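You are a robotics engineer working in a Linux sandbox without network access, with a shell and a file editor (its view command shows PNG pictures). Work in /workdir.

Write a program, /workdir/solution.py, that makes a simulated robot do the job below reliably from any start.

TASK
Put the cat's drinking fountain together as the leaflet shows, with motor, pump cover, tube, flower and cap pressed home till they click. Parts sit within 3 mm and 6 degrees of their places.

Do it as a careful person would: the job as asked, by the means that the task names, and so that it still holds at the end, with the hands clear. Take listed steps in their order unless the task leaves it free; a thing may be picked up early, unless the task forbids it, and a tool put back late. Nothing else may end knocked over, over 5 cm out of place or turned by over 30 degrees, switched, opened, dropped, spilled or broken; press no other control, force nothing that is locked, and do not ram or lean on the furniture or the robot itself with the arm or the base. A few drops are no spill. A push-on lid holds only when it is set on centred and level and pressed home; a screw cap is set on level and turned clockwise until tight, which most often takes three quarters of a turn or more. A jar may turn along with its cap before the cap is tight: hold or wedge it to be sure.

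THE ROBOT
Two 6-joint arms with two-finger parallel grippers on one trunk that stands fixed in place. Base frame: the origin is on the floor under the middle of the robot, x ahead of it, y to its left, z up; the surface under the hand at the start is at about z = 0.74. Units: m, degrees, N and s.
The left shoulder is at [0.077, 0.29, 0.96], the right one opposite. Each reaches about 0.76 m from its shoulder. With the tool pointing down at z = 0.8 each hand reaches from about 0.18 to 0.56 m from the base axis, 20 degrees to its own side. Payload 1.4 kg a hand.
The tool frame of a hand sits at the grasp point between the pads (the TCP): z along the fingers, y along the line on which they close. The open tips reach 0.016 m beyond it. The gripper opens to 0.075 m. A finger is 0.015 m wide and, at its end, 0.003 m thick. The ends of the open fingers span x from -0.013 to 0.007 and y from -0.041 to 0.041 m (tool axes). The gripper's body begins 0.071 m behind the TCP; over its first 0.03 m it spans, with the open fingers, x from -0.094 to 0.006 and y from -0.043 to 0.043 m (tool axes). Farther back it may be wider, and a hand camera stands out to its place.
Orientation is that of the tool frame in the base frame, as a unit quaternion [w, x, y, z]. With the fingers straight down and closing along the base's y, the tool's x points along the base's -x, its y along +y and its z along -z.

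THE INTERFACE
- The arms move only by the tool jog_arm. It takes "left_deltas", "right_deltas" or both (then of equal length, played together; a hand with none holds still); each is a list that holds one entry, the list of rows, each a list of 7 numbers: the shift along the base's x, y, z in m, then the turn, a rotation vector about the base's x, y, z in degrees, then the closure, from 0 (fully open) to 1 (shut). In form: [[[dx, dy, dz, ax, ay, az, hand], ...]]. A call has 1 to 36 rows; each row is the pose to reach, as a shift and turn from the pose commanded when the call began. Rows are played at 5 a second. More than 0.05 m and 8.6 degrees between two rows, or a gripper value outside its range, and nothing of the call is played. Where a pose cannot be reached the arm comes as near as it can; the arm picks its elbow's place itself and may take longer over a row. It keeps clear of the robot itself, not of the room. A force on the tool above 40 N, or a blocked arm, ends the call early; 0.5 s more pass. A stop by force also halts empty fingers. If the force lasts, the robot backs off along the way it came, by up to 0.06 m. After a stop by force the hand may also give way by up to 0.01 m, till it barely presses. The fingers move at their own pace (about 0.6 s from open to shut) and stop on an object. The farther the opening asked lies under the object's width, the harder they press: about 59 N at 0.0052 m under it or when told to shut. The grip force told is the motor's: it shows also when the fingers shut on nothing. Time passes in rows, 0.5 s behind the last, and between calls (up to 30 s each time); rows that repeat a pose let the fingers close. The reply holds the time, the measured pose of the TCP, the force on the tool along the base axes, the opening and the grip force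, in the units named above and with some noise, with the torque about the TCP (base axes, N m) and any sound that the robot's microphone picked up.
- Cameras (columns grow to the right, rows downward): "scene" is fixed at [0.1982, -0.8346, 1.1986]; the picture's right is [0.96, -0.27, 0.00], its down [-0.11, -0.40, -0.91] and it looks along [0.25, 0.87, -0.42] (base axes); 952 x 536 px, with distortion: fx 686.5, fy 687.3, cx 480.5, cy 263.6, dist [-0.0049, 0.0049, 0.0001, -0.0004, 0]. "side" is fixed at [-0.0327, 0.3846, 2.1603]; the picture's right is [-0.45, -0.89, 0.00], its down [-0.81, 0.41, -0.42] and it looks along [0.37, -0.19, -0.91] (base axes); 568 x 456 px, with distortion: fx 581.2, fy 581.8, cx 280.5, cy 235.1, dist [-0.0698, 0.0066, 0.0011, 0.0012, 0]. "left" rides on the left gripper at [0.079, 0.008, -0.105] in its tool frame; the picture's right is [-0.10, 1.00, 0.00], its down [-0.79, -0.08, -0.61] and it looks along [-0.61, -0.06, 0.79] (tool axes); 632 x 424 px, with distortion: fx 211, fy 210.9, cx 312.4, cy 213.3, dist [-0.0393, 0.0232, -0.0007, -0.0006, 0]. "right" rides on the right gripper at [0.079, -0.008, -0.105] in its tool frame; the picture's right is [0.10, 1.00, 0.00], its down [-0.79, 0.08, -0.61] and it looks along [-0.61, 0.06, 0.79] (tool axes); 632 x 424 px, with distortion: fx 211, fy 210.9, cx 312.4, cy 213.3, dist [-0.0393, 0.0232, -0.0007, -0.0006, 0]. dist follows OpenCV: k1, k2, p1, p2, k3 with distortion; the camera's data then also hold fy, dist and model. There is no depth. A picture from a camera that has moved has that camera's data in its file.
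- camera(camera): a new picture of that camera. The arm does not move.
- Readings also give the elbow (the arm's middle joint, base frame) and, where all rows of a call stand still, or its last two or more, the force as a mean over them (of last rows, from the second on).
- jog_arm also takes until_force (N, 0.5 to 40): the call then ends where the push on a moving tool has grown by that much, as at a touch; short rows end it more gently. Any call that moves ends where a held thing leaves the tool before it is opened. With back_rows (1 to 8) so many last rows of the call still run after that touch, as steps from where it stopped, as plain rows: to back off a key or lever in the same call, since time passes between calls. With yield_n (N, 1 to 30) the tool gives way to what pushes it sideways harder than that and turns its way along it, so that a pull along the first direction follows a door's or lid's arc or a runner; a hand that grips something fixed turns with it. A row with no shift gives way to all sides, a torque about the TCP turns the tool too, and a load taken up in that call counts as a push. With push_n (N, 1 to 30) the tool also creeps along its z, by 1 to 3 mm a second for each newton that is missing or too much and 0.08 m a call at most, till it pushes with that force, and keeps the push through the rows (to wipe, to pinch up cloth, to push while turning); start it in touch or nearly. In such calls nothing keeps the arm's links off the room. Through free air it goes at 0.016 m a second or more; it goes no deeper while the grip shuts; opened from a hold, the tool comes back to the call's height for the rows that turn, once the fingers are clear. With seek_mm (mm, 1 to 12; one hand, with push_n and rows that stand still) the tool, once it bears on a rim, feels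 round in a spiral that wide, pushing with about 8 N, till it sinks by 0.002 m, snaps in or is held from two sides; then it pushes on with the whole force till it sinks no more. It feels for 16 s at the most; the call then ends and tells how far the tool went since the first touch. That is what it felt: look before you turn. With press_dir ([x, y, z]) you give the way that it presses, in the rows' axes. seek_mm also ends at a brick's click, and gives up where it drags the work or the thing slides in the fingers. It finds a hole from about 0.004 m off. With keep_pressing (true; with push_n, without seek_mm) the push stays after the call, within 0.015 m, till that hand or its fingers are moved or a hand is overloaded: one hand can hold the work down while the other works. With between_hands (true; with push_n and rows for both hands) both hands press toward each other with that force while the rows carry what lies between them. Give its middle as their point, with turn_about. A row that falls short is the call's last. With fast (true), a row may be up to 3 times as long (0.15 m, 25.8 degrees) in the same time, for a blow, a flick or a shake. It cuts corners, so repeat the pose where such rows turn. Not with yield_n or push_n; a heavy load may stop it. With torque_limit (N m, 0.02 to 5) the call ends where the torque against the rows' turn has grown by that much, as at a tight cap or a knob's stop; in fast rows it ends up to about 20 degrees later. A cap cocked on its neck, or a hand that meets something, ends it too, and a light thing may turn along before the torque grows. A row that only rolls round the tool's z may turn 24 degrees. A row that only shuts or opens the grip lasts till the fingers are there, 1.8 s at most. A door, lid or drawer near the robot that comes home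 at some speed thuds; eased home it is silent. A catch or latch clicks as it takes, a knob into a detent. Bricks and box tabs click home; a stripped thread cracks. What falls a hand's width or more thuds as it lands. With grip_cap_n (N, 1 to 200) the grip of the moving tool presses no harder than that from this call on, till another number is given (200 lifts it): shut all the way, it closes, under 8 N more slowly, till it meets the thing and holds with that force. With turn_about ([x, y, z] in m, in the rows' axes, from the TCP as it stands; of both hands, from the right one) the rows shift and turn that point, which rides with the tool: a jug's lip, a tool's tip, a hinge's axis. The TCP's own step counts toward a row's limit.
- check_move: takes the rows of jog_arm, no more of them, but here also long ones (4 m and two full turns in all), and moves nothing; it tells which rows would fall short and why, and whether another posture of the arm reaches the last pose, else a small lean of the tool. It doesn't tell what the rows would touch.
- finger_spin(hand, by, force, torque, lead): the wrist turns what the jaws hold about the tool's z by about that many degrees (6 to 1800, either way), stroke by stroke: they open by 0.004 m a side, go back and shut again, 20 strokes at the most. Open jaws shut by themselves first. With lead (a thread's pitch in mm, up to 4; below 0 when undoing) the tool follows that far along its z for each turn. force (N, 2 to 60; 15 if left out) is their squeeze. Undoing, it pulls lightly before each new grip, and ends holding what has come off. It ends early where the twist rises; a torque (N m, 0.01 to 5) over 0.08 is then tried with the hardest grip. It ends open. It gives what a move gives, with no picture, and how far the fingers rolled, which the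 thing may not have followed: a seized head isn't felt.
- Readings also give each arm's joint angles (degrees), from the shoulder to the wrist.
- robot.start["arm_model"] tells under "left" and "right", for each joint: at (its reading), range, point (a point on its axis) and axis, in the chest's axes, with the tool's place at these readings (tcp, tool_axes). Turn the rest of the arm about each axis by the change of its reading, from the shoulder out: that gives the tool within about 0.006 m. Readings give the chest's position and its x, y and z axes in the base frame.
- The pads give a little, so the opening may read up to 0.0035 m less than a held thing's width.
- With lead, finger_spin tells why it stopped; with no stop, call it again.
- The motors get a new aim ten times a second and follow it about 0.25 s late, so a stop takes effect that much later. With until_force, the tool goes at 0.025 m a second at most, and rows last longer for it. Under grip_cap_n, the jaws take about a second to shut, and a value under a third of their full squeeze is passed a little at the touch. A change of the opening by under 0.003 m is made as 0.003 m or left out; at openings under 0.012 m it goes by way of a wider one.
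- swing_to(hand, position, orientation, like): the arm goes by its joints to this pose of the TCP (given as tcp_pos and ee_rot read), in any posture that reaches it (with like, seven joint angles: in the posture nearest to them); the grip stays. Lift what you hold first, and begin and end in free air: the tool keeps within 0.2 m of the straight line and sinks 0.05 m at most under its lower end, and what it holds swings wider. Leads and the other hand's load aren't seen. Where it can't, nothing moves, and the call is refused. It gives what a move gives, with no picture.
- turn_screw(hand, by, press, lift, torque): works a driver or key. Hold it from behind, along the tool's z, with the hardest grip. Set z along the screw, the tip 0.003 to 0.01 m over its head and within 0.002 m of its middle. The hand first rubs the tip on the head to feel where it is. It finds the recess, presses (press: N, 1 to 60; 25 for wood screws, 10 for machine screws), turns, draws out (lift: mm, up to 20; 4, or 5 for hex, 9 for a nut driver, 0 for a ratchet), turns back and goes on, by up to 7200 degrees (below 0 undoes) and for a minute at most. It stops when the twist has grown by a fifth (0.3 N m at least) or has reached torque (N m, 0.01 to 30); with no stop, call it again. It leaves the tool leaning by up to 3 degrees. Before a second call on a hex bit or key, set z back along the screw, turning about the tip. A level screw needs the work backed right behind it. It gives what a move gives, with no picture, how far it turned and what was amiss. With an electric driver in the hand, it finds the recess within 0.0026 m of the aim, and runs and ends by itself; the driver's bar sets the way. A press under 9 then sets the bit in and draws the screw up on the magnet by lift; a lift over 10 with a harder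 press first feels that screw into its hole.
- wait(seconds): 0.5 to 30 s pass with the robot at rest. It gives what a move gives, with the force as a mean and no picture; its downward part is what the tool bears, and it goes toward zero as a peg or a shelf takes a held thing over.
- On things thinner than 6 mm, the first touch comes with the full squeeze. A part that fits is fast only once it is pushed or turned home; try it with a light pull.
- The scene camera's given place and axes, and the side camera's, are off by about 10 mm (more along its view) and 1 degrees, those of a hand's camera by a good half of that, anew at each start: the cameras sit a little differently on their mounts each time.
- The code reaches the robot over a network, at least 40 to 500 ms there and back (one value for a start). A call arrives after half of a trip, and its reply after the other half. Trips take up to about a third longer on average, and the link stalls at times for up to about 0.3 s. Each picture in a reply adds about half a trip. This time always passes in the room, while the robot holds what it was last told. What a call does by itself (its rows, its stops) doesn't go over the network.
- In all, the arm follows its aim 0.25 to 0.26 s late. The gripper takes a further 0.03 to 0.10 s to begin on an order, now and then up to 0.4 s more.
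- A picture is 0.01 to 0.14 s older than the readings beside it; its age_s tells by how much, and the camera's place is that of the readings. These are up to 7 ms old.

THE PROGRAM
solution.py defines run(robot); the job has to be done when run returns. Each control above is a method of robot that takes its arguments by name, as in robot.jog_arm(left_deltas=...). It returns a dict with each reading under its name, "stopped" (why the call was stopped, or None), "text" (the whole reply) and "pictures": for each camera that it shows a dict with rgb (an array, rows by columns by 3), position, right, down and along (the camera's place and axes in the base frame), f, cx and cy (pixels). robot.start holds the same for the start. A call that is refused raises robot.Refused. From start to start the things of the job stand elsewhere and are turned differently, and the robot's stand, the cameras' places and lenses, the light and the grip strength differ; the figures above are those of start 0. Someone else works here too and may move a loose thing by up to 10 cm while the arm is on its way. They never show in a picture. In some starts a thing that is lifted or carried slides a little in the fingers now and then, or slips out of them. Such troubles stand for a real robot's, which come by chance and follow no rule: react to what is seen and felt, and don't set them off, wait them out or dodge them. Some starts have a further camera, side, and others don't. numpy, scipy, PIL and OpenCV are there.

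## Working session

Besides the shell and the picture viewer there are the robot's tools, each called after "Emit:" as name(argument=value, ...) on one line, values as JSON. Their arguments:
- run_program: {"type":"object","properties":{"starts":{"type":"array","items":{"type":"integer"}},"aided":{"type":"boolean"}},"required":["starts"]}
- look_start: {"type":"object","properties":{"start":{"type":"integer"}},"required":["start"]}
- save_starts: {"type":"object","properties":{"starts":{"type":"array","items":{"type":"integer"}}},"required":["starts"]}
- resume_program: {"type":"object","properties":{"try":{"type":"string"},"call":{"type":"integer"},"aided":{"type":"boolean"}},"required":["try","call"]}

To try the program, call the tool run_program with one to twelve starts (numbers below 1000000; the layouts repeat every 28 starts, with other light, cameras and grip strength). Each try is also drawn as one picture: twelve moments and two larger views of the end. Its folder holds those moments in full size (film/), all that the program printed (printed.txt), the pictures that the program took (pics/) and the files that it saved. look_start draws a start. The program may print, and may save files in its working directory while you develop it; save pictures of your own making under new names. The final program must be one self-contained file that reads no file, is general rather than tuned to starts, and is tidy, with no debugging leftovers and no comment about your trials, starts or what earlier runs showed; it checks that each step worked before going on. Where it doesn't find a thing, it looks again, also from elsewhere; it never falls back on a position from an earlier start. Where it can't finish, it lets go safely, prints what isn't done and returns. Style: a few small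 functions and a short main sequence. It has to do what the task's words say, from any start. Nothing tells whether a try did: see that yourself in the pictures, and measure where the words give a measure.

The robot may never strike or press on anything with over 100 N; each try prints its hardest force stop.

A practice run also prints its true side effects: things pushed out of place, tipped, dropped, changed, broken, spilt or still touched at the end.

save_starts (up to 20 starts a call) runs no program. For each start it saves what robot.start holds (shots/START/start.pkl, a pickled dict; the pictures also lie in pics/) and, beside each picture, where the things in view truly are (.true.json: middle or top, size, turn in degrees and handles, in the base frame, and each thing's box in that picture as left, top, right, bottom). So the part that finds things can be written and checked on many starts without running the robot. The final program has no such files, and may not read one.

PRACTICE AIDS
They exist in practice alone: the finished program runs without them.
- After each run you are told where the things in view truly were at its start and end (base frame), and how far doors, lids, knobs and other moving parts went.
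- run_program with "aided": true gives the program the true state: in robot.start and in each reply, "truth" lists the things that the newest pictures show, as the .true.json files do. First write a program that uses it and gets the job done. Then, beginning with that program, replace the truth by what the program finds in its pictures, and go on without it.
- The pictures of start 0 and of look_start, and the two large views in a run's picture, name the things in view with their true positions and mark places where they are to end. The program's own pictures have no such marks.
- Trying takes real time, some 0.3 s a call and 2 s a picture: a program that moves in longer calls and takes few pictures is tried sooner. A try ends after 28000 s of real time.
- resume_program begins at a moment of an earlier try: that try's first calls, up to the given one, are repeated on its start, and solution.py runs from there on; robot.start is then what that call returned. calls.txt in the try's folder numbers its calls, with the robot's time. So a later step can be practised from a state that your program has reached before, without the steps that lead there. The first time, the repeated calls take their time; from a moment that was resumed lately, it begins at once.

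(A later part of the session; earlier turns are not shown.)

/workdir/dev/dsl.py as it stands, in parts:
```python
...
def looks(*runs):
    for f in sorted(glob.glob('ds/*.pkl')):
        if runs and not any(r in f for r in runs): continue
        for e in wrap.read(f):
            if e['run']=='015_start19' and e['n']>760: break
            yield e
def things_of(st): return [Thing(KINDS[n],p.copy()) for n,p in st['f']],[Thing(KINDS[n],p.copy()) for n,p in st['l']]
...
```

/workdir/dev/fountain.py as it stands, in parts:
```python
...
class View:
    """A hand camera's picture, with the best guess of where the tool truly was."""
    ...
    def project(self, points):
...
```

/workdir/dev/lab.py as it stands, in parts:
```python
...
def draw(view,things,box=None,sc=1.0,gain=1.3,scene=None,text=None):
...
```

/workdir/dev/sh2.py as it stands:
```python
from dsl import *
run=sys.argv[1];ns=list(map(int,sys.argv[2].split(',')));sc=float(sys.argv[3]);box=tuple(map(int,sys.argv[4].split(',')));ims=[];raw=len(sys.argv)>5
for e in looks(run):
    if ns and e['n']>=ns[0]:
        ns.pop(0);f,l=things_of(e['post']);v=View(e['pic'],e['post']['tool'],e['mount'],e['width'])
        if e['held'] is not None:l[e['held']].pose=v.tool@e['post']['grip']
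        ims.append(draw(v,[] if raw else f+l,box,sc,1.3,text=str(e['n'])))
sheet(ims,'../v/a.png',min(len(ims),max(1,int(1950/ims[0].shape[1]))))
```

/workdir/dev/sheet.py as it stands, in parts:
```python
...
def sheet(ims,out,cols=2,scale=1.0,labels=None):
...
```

```bash
cd /workdir/dev; grep -A12 -m1 "PICK left motor" ../runs/019_start5/trace.txt | head -1; ./q 019_start5 88 104 | grep "@\|pick"; ./q 019_start4 48 66 | grep "@\|pick"
```

```text
#88 @l [0.9 1.5 -0.9 -0.4 0.2 0.1] h0.72 e[-0.2 -2.2 0.2] f82.4/82 t0.4/1 basi 501/85
#94 @l [-0.3 -0.1 0.3 0.1 0.1 0.] h0.67 e[3.4 -7.9 -5.2] f21.9/17 t5.6/1 basi 345/82
#100 @l [-0.4 -0.2 0.8 0.1 -0.1 -0.1] h0.42 e[4.4 -7.1 -4.1] f18.7/13 t0.3/5 basi 419/66
#49 @l [-0.5 -0. -0.1 -0.1 -0.1 -0.] basi 186/82 roto 105/49 filt 141/70 tube 49/45 hold 692/65
#51 l pick [498.2 153.3 786.3] L[1.2 -0.2 4.4] F -2.1 w 38.9 e[1. -0.6 -1.] f17.6/17 t0.3/0
#52 @l [0. 0.7 -0.6 -0.1 0.1 -0.] h0.73 e[0.7 -1.5 -0.6] f17.2/17 t0.3/0 basi 255/69 roto 107/58 filt 106/67 tube 76/55 hold 
#54 @l [1.7 0.7 -0.4 0.2 0.1 -0.1] h0.72 e[-1. 0.3 -1.3] f57.9/57 t0.3/0 basi 474/71 filt 31/52
#58 @l [0.1 1.9 -1.7 -0.2 -0.4 0.1] h0.72 e[-0.4 -0.2 -0.2] f78.8/79 t0.3/1 basi 519/80
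#60 @l [0.1 0.5 -0.1 -0.2 -0.5 0.1] h0.69 e[0.3 -0.2 0.6] f81.1/81 t0.8/1 basi 515/81
#65 @l [0. -0.4 1.1 0.2 -0.1 0.] h0.61 e[7.6 -6.1 -6.3] f24.1/18 t5.3/1 basi 373/73
```

```bash
cd /workdir/dev; python sh2.py 019_start5 88,94 3.2 230,180,400,380; cp ../v/a.png ../v/b.png; python sh2.py 019_start4 60,65 3.2 230,180,400,380; cp ../v/a.png ../v/c.png;python sh2.py 019_start5 88,94 3.2 230,180,400,380 raw; cp ../v/a.png ../v/d.png; python sh2.py 019_start4 60,65 3.2 230,180,400,380 raw;  python -c "
import cv2,numpy as np
r=lambda c:cv2.imread('../v/%s.png'%c)[:,:1088]
cv2.imwrite('../v/a.png',cv2.resize(np.vstack([np.hstack([r('b'),r('c')]),np.hstack([r('d'),r('a')])]),None,fx=.85,fy=.85))"
```

```text
(no output)
```

View /workdir/v/a.png

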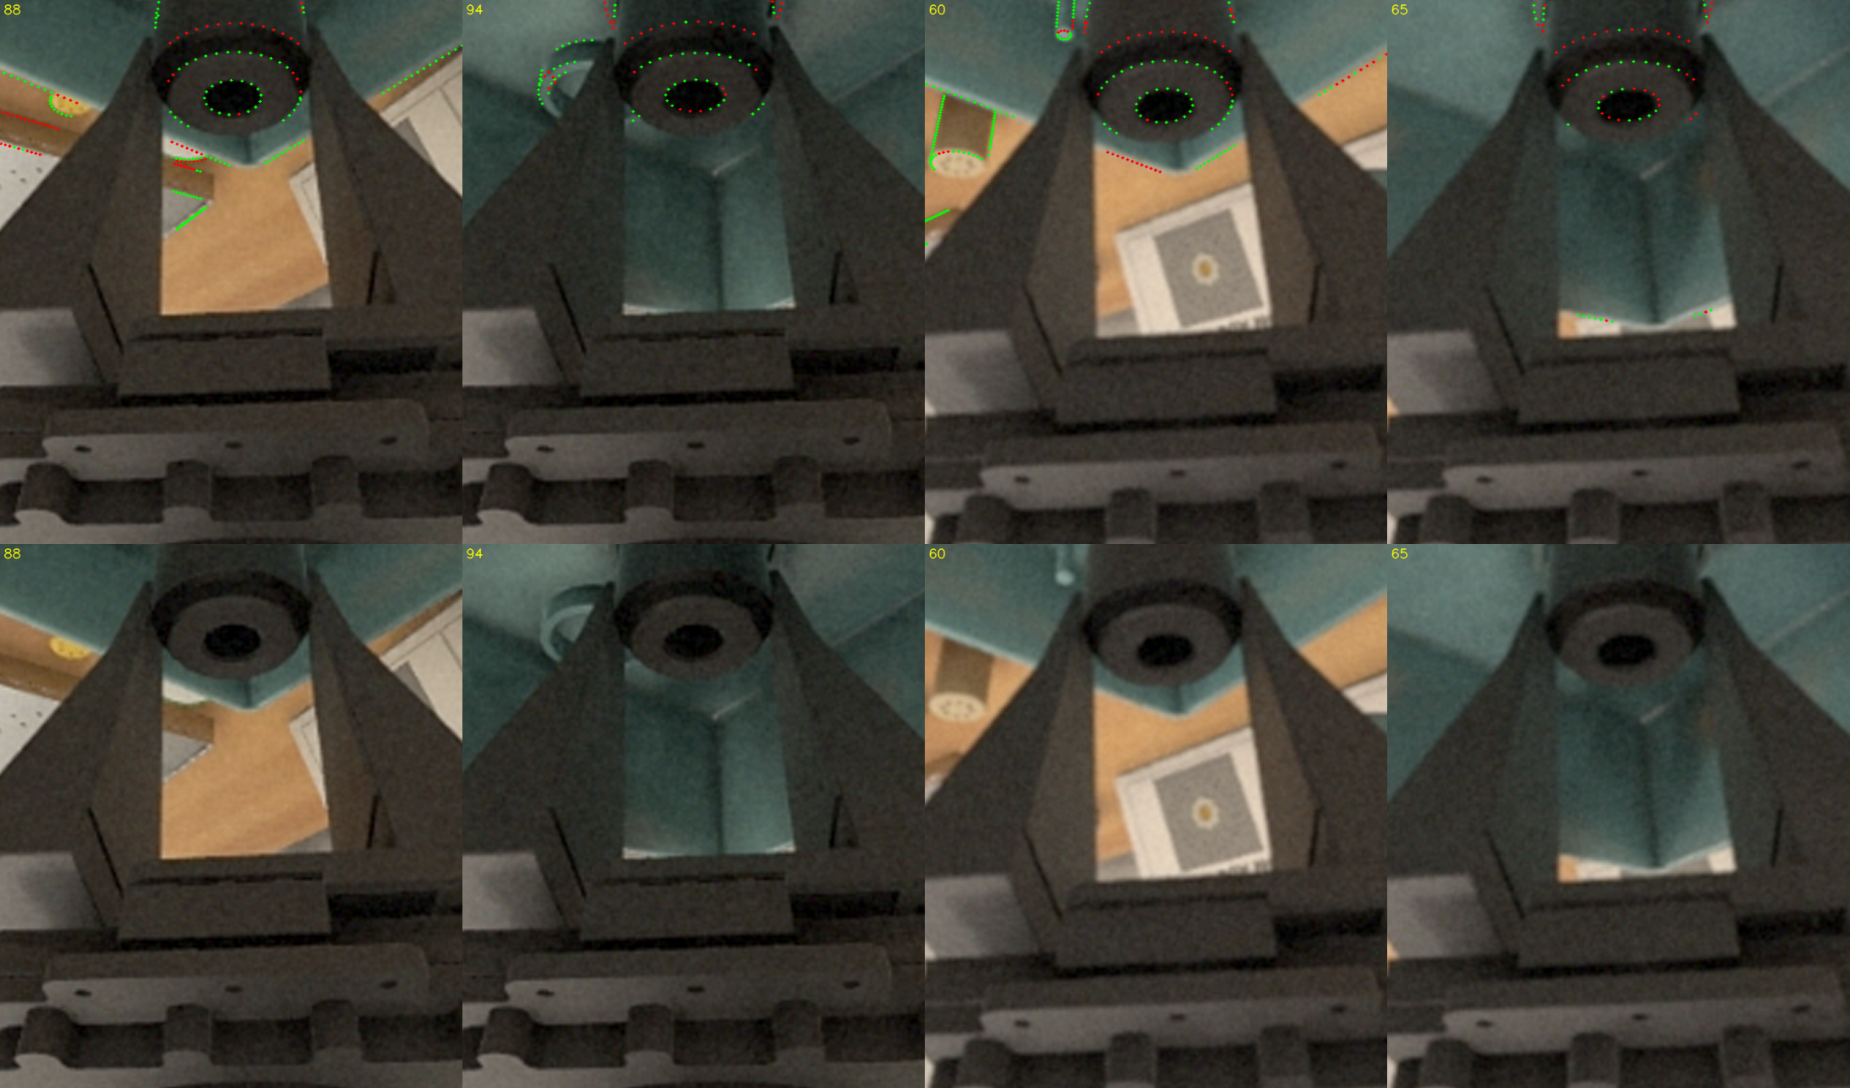

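```bash
cd /workdir/dev; cat > sh4.py <<'E'
from dsl import *
ims=[]
for run,n in [a.split(':') for a in sys.argv[1:]]:
  for e in looks(run+'.'):
    if e['n']>=int(n) and e.get('other'):
        o=e['other'];f,l=things_of(e['post']);v=View(o['pic'],o['post'],o['mount'],o['width']);l[e['held']].pose=e['post']['tool']@e['post']['grip']
        c=v.project(f[0].middle+[0,0,50]).astype(int);box=(c[0]-90,c[1]-80,c[0]+90,c[1]+80)
        v2=View(e['pic'],e['post']['tool'],e['mount'],e['width'])
        ims+=[draw(v,f+l,box,3.3,1.1,text=str(e['n'])),draw(v,[],box,3.3,1.1),cv2.resize(draw(v2,f+l,(78,0,555,424),1.245,1.2),(594,528))];break
sheet(ims,'../v/a.png',3)
E
python sh4.py 019_start1:865 019_start1:1350
```

```text
(no output)
```

View /workdir/v/a.png

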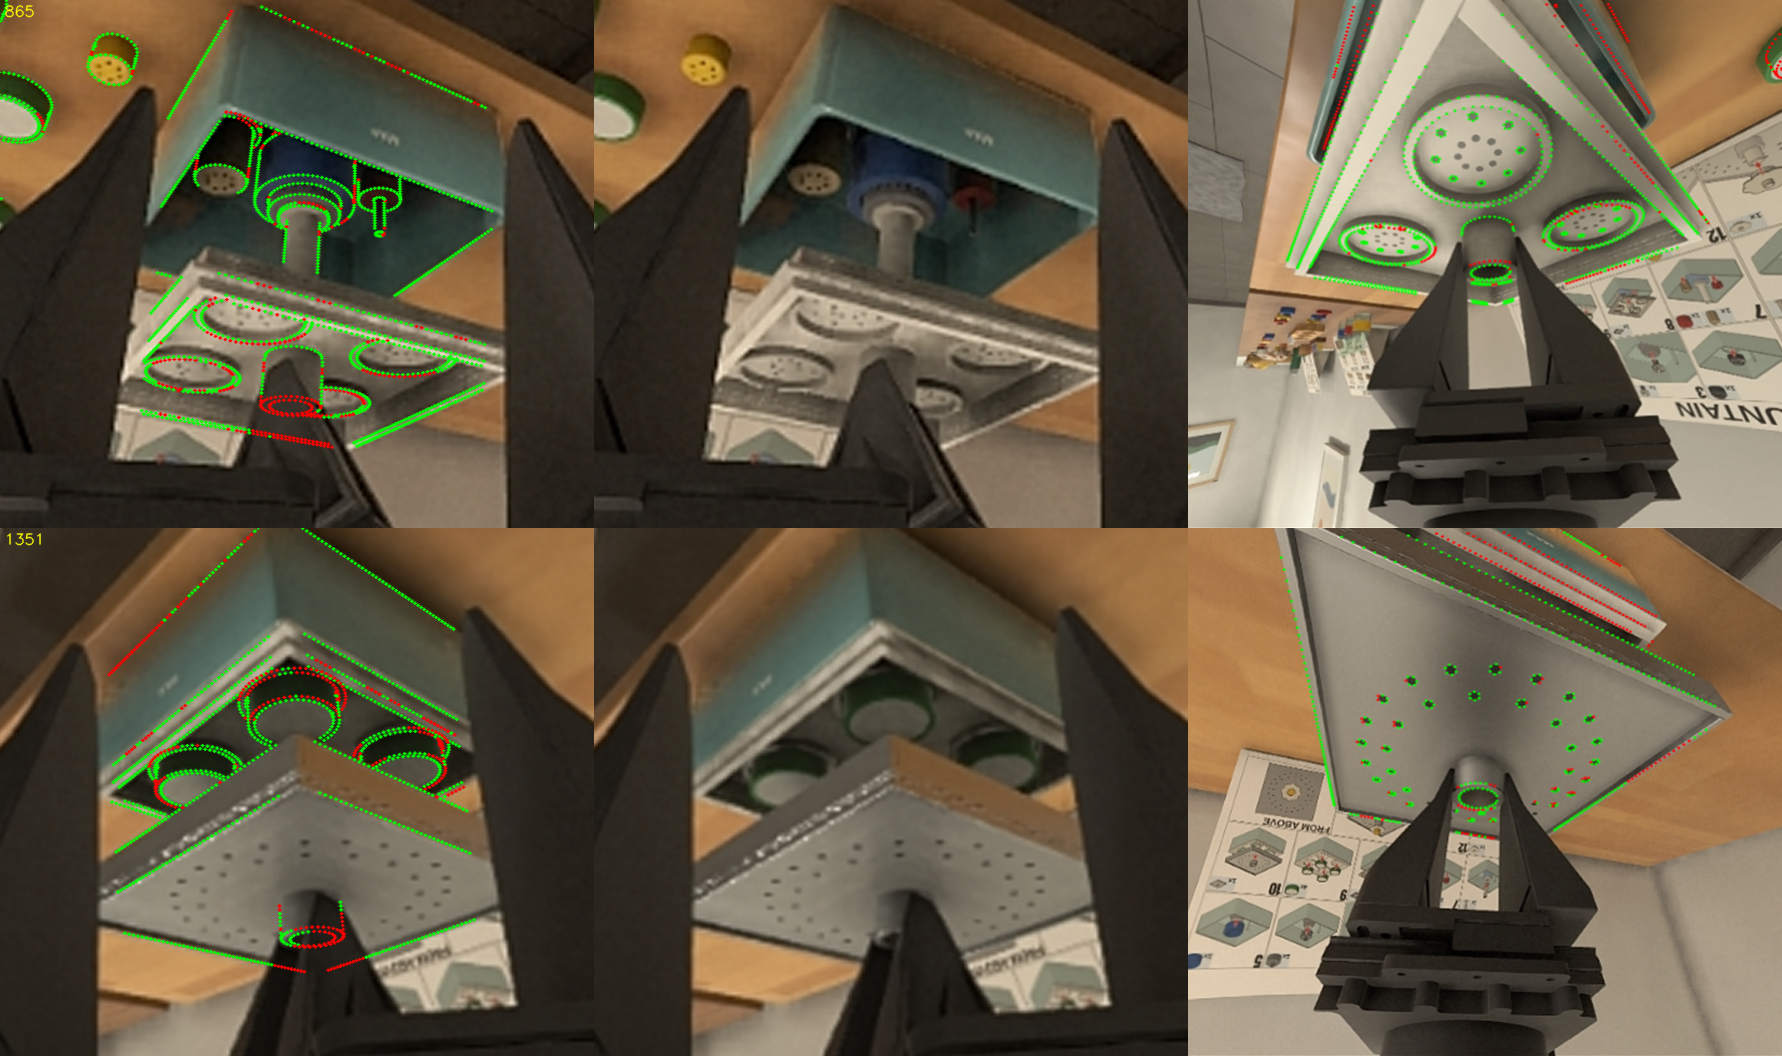

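```bash
cd /workdir; ls; wc -l src/*; cat src/a_geometry.py src/b_parts.py
```

```text
dev
layouts.pkl
ov.py
ov2.py
pics
runs
shots
solution.py
src
src_bak1
start0
v
   96 src/a_geometry.py
  227 src/b_parts.py
  197 src/c_view.py
  107 src/d_find.py
  176 src/e_arm.py
   58 src/f_survey.py
  102 src/g_clear.py
  144 src/h_world.py
  180 src/i_plan.py
  284 src/j_act.py
   96 src/k_main.py
 1667 total
"""Put the cat's drinking fountain together, step by step as its leaflet shows.

The hand cameras find each part by colour and outline. The arms' readings are some millimetres
off, so every grasp and every insertion is aimed from pictures that show the part together with
the fingers or with its seat. Lengths are in millimetres and poses are 4 x 4 matrices.
"""
import re
from collections import namedtuple
from contextlib import suppress
from dataclasses import dataclass
from functools import cache
from itertools import product

import cv2
import numpy as np
from numpy.linalg import inv, norm
from scipy import ndimage
from scipy.optimize import least_squares
from scipy.spatial.transform import Rotation

TABLE = 740.0


class Trouble(Exception):
    """A step did not work."""


class Moved(Trouble):
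    """A thing is elsewhere than was planned for."""


# ---------------------------------------------------------------- poses

def shift(x=0.0, y=0.0, z=0.0):
    pose = np.eye(4)
    pose[:3, 3] = x, y, z
    return pose


def turn(axis, degrees):
    """The turn about an axis ('x', 'y' or 'z'), or one for each of many angles."""
    angle = np.radians(degrees)
    i, j = {'x': (1, 2), 'y': (2, 0), 'z': (0, 1)}[axis]
    pose = np.tile(np.eye(4), np.shape(angle) + (1, 1))
    pose[..., i, i] = pose[..., j, j] = np.cos(angle)
    pose[..., j, i], pose[..., i, j] = np.sin(angle), -np.sin(angle)
    return pose


def twist(step):
    """The pose that is shifted by step[:3] and turned by step[3:] (a rotation vector, degrees)."""
    pose = shift(*step[:3])
    pose[:3, :3] = Rotation.from_rotvec(step[3:], degrees=True).as_matrix()
    return pose


def step_between(start, end):
    """The shift and the turn (a rotation vector, degrees) that lead from one pose to another."""
    rotation = Rotation.from_matrix(end[:3, :3] @ start[:3, :3].T)
    return np.r_[end[:3, 3] - start[:3, 3], rotation.as_rotvec(degrees=True)]


def shifted(poses, by):
    poses = np.array(poses)
    poses[..., :3, 3] += by
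    return poses


def raised(poses, by):
    return shifted(poses, [0, 0, by])


def stepped(pose, step):
    """The pose after a shift and a turn about its own origin, both in the base frame."""
    result = shifted(pose, step[:3])
    result[:3, :3] = twist(step)[:3, :3] @ pose[:3, :3]
    return result


def apply(pose, points):
    return points @ np.swapaxes(pose[..., :3, :3], -1, -2) + (pose[:3, 3] if pose.ndim == 2 else pose[..., None, :3, 3])


def unit(vectors):
    return vectors / (norm(vectors, axis=-1, keepdims=True) + 1e-12)


def angle_of(y, x):
    return np.degrees(np.arctan2(y, x))


def pointing(heading, lean):
    """The tool's orientation: fingers down, leaning forward along a heading, closing level."""
    return turn('z', heading) @ turn('y', 180.0 - np.asarray(lean))


# ---------------------------------------------------------------- the parts

# How a picture changes from inside an edge to outside it (brightness and two hues), on a rim's near and far side.
EITHER, DARKER, LIGHTER, WARMER = (0, 0, 0), (-1, 0, 0), (1, 0, 0), (-.2, 1, 1)
FOOT, TOP, RIDGE, HOLLOW = (EITHER, EITHER), (DARKER, EITHER), (DARKER, DARKER), (LIGHTER, LIGHTER)
# A solid is a ring or a square frame; a rim is an edge that shows in pictures, or a ring of so many dots.
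Solid = namedtuple('Solid', 'colour inner outer low high x y square', defaults=(0, 0, False))
Rim = namedtuple('Rim', 'radius height sides x y shape dots', defaults=(0, 0, 'round', 0))


@dataclass(frozen=True, eq=False)
class Kind:
    name: str
    solids: list
    rims: list
    width: float = 0        # across the place where it is gripped
    grip: float = 0         # how far over its foot the fingertips stay
    mouth: float = 0        # height of its foot over the table when it meets its seat
    home: float = 0         # the same when it is home
    drop: float = 0         # how far over that it is let go, where the fingers have no room
    seats: tuple = ((0, 0),)
    clicks: tuple = ()      # if it clicks home: the height of a face on which fingertips can press, and their opening
    turns: tuple = (0,)     # turns about the upright that colour alone does not tell apart

    @property
    def radius(self):
        return max(solid.outer for solid in self.solids)

    @property
    def height(self):
        return max(solid.high for solid in self.solids)

    @property
    def square(self):
        return self.solids[0].square


CORNERS = ((38, 38), (-38, 38), (-38, -38), (38, -38))
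BASIN = Kind(
    'basin',
    [Solid('teal', 75.8, 79.5, 0, 69.5, square=True), Solid('teal', 0, 79.5, 0, 8, square=True),
     Solid('teal', 20.6, 24.5, 7, 14.3), Solid('teal', 14.9, 17.9, 7, 16.3, 50), Solid('teal', 0, 2.9, 7, 48, -50)],
    [Rim(79.5, 1.9, FOOT, shape='square'), Rim(77.42, 68.51, (LIGHTER, WARMER), shape='bead'),
     Rim(21.42, 12.76, HOLLOW), Rim(24.4, 14.62, RIDGE), Rim(24.43, 7.99, HOLLOW), Rim(19.96, 8.51, RIDGE),
     Rim(14.7, 16.7, HOLLOW, 50), Rim(17.91, 16.66, RIDGE, 50), Rim(17.21, 7.44, HOLLOW, 50), Rim(14.55, 8.11, RIDGE, 50),
     Rim(2.38, 49.41, RIDGE, -50)],
    width=4, grip=50, turns=(0, 90, 180, 270))
MOTOR = Kind(
    'motor', [Solid('black', 6.9, 19.78, 0, 24), Solid('black', 6.9, 16.5, 23, 30)],
    [Rim(19.53, .38, HOLLOW), Rim(19.83, 23.53, (DARKER, LIGHTER)), Rim(16.4, 28.96, (DARKER, LIGHTER)), Rim(6.83, 29.16, HOLLOW)],
    width=40, grip=12, mouth=14.5, home=8, clicks=(29.5, 20))
ROTOR = Kind(
    'rotor', [Solid('pale', 0, 11.34, 16.5, 29), Solid('black', 0, 6.04, 0, 17)],
    [Rim(6.02, .23, HOLLOW), Rim(11.48, 18.04, RIDGE), Rim(11.5, 28.74, RIDGE, shape='blades')],
    width=23, grip=20, mouth=38, home=20.5, turns=(0, 15, 30))
COVER = Kind(
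    'pump cover', [Solid('grey', 0, 19.87, 0, 22), Solid('grey', 3.2, 5.85, 21, 34)],
    [Rim(19.88, -.06, FOOT), Rim(19.8, 21.37, TOP), Rim(5.88, 22.05, HOLLOW), Rim(5.85, 32.96, TOP), Rim(3.15, 34.11, HOLLOW)],
    width=40, grip=8, mouth=49.5, home=32, clicks=(22, 22))
SLEEVE = Kind(
    'sleeve', [Solid('blue', 20.6, 27.92, 0, 32)],
    [Rim(28.01, .31, FOOT), Rim(27.82, 31.69, TOP), Rim(20.59, 31.92, HOLLOW)],
    width=56, grip=17, mouth=54, home=14.8)
TUBE = Kind(
    'tube', [Solid('pale', 6.3, 9.01, 2, 76), Solid('white', 6.3, 14, 0, 3)],
    [Rim(13.93, .7, RIDGE), Rim(14.07, 2.87, RIDGE), Rim(8.88, 75.14, TOP), Rim(6.06, 76.16, HOLLOW), Rim(7.2, 0, FOOT)],
    width=18, grip=50, mouth=66, home=54, clicks=(76, 12.5))
CARTRIDGE = Kind(
    'cartridge', [Solid('beige', 0, 13.95, 0, 42)],
    [Rim(13.94, 1.09, FOOT), Rim(13.67, 41.09, TOP)],
    width=28, grip=32, mouth=16.3, home=8, seats=((50, 0),))
FLOAT = Kind(
    'float', [Solid('red', 3.6, 12.77, 0, 18)],
    [Rim(12.77, .02, FOOT), Rim(12.78, 17.52, TOP), Rim(3.5, 17.83, HOLLOW)],
    width=26, grip=8, mouth=48, home=8, drop=25, seats=((-50, 0),))
HOLDER = Kind(
    'filter holder',
    [Solid('pale', 70.5, 75.4, 0, 18, square=True), Solid('white', 75, 80, 10.5, 13, square=True),
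     Solid('white', 0, 75, 0, 3, square=True), Solid('white', 10, 14, 2, 26.6)]
    + [Solid('white', 21.6, 24.5, 2, 7, x, y) for x, y in CORNERS],
    [Rim(80.21, 13.2, FOOT, shape='square'), Rim(75.54, 18.34, RIDGE, shape='square'), Rim(70.6, 18.35, HOLLOW, shape='square'),
     Rim(9.9, 26.56, HOLLOW), Rim(13.93, 26.19, TOP), Rim(13.67, 2.47, HOLLOW)]
    + [rim._replace(x=x, y=y) for x, y in CORNERS
       for rim in (Rim(21.61, 7.43, HOLLOW), Rim(24.64, 7.37, RIDGE), Rim(14.99, 2.64, HOLLOW, dots=8))],
    width=28, grip=10, mouth=130, home=59)
FILTER = Kind(
    'filter', [Solid('white', 0, 17.8, 0, 16.7), Solid('green', 17.8, 20.6, 0, 16.6)],
    [Rim(20.55, .73, FOOT), Rim(20.52, 16.56, TOP), Rim(17.8, 16.46, RIDGE)],
    width=42, grip=7, mouth=66.5, home=62, seats=CORNERS)
DISH = Kind(
    'dish',
    [Solid('grey', 78, 80, 0, 21, square=True), Solid('grey', 0, 80, 0, 17.7, square=True),
     Solid('grey', 10, 13.97, 17, 35)],
    [Rim(79.86, 20.43, FOOT, shape='square'), Rim(79.84, .01, FOOT, shape='square'), Rim(10.02, 35.22, HOLLOW), Rim(13.94, 34.58, TOP),
     Rim(50.14, 17.35, HOLLOW, dots=16), Rim(62.17, 17.33, HOLLOW, dots=24)],
    width=28, grip=21, mouth=121, home=72.7)
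FLOWER = Kind(
    'flower', [Solid('white', 0, 26.5, 15, 18.6), Solid('white', 0, 13.24, 0, 16), Solid('white', 0, 5.35, 18, 26.7)],
    [Rim(27.98, 18.29, FOOT, shape='petals'), Rim(5.51, 26.4, TOP), Rim(5.42, 18.85, HOLLOW)],
    width=11, grip=20, mouth=130, home=117.6, clicks=(18.6, 17), turns=(0, 15, 30))
CAP = Kind(
    'cap', [Solid('yellow', 0, 10.75, 0, 15.5)],
    [Rim(10.71, .19, FOOT), Rim(10.68, 15.37, TOP)],
    width=22, grip=4.5, mouth=144, home=136, clicks=(15.5, 4))
STEPS = [MOTOR, ROTOR, COVER, SLEEVE, TUBE, CARTRIDGE, FLOAT, HOLDER] + [FILTER] * 4 + [DISH, FLOWER, CAP]


@dataclass(eq=False)
class Thing:
    kind: Kind
    pose: np.ndarray        # of the middle of its foot, z along its axis
    failed: tuple = ()      # the arms and the tool's orientations with which it could not be taken
    misses: int = 0         # how many pictures in a row should have shown it and did not

    @property
    def middle(self):
        return apply(self.pose, np.array([0, 0, self.kind.height / 2]))

    @property
    def lying(self):
        return abs(self.pose[2, 2]) < .6

    def edges(self, eye):
        """Its edges, in its own frame, for an eye there: points, directions along and outward, sides."""
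        pieces = ([rim_points(rim, eye) for rim in self.kind.rims]
                  + [flank_points(solid, eye) for solid in self.kind.solids])
        points, along, outward, sides = map(np.concatenate, zip(*pieces))
        return points, along, outward, sides * (self.pose[2, 2] > .6)


def spread(solid, flat):
    """How far points (x, y) lie from a solid's axis, in its own sense: round or square."""
    x, y = flat[..., 0] - solid.x, flat[..., 1] - solid.y
    return np.maximum(abs(x), abs(y)) if solid.square else np.hypot(x, y)


def outside(solid, points):
    """How far points (in the thing's frame) lie outside a solid, taken without its hole."""
    return np.maximum(spread(solid, points) - solid.outer, abs(points[..., 2] - (solid.low + solid.high) / 2)
                      - (solid.high - solid.low) / 2)


def resting(kind, lying=False):
    """The pose of a part that rests on the table with its middle over the origin."""
    if not lying:
        return shift(z=TABLE)
    corners = np.array([(side * solid.outer, 0, z - kind.height / 2) for solid in kind.solids
                        for z in (solid.low, solid.high) for side in (-1, 1)])
    tips = turn('y', np.arange(65, 116))
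    depths = apply(tips, corners)[..., 2].min(1)
    return shift(z=TABLE - depths.max()) @ tips[depths.argmax()] @ shift(z=-kind.height / 2)


def hits(solid, points, eye, slack):
    """Which lines of sight from the points to the eye pass through the solid, shrunk by slack."""
    way = eye - points
    way = np.where(abs(way) < 1e-6, 1e-6, way)
    reach = solid.outer - slack
    a = ([solid.x - reach, solid.y - reach, solid.low + slack] - points) / way
    b = ([solid.x + reach, solid.y + reach, solid.high - slack] - points) / way
    first, last = np.maximum(np.minimum(a, b).max(1), 0), np.minimum(np.maximum(a, b).min(1), 1)
    nearest = (([solid.x, solid.y] - points[:, :2]) * way[:, :2]).sum(1) / (way[:, :2] ** 2).sum(1)
    at_first, at_last, at_nearest = (spread(solid, points + way * t[:, None])
                                     for t in (first, last, np.clip(nearest, first, last)))
    inside_hole = np.maximum(at_first, at_last) < solid.inner + slack if solid.inner else False
    return (last > first) & (solid.square | (at_nearest < reach)) & ~np.asarray(inside_hole)


def rim_points(rim, eye):
    """Points along a rim with their outward directions."""
    radius, spacing = rim.radius, 2.5
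    if rim.shape in ('square', 'bead'):
        along = np.arange(10 - radius, radius - 9, spacing)
        outward, sides = np.tile([1.0, 0, 0], (len(along), 1)), 4
        points = np.c_[np.full(len(along), radius), along, 0 * along]
    elif rim.shape == 'petals':
        arc = np.radians(np.arange(-40, 41, 16))
        outward, sides = np.c_[np.cos(arc), np.sin(arc), 0 * arc], 8
        points = 10 * outward + [radius - 10, 0, 0]
    elif rim.shape == 'blades':
        along, face = np.tile([5.5, 7, 8.5, 10], 2), np.repeat([1.0, -1], 4)
        outward, sides = np.c_[0 * face, face, 0 * face], 8
        points = np.c_[along, .7 * face, 0 * face]
    elif rim.dots:
        arc = np.radians(np.arange(0, 360 * (norm(eye) < 260), 60))
        outward, sides = np.c_[np.cos(arc), np.sin(arc), 0 * arc], rim.dots
        points = (2 if rim.dots > 8 else 1.4) * outward + [radius, 0, 0]
    else:
        outward, sides = np.array([[1.0, 0, 0]]), max(12, int(2 * np.pi * radius / spacing))
        points = radius * outward
    turns = turn('z', np.arange(sides) * 360 / sides)
    points = apply(turns, points).reshape(-1, 3) + [rim.x, rim.y, rim.height]
    outward = apply(turns, outward).reshape(-1, 3)
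    along = np.cross([0, 0, 1], outward)
    if rim.shape == 'bead':
        upward = unit(np.cross(along, eye - points))
        points = points + 1.8 * upward * np.sign(upward[:, 2:])
    near = (outward * (eye - points)).sum(1, keepdims=True) > 0
    return points, along, outward, np.where(near, *rim.sides)


def flank_points(solid, eye):
    """Points along the two lines where a round solid's wall turns away from the eye."""
    toward = eye[:2] - [solid.x, solid.y]
    heights = np.arange(solid.low + 2.5, solid.high - 1, 1.8)
    if solid.square or norm(toward) < 1.2 * solid.outer or len(heights) < 4:
        heights = heights[:0]
    spread_by = np.arccos(min(1, solid.outer / (norm(toward) + 1e-9)))
    arc = np.repeat(np.arctan2(toward[1], toward[0]) + np.array([spread_by, -spread_by]), len(heights))
    outward = np.c_[np.cos(arc), np.sin(arc), 0 * arc]
    points = solid.outer * outward + np.c_[solid.x + 0 * arc, solid.y + 0 * arc, np.tile(heights, 2)]
    return points, 0 * points + [0, 0, 1], outward, 0 * points


def hidden(points, eye, things, owner=None):
    """Which points the things hide from the eye."""
    behind = np.zeros(len(points), bool)
    rays = unit(points - eye)
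    for thing in things:
        near = norm(np.cross(rays, thing.middle - eye), axis=1) < 1.5 * thing.kind.radius + thing.kind.height / 2
        if near.any():
            frame = inv(thing.pose)
            for solid in thing.kind.solids:
                behind[near] |= hits(solid, apply(frame, points[near]), apply(frame, eye), .6 if thing is owner else -.5)
    return behind
```

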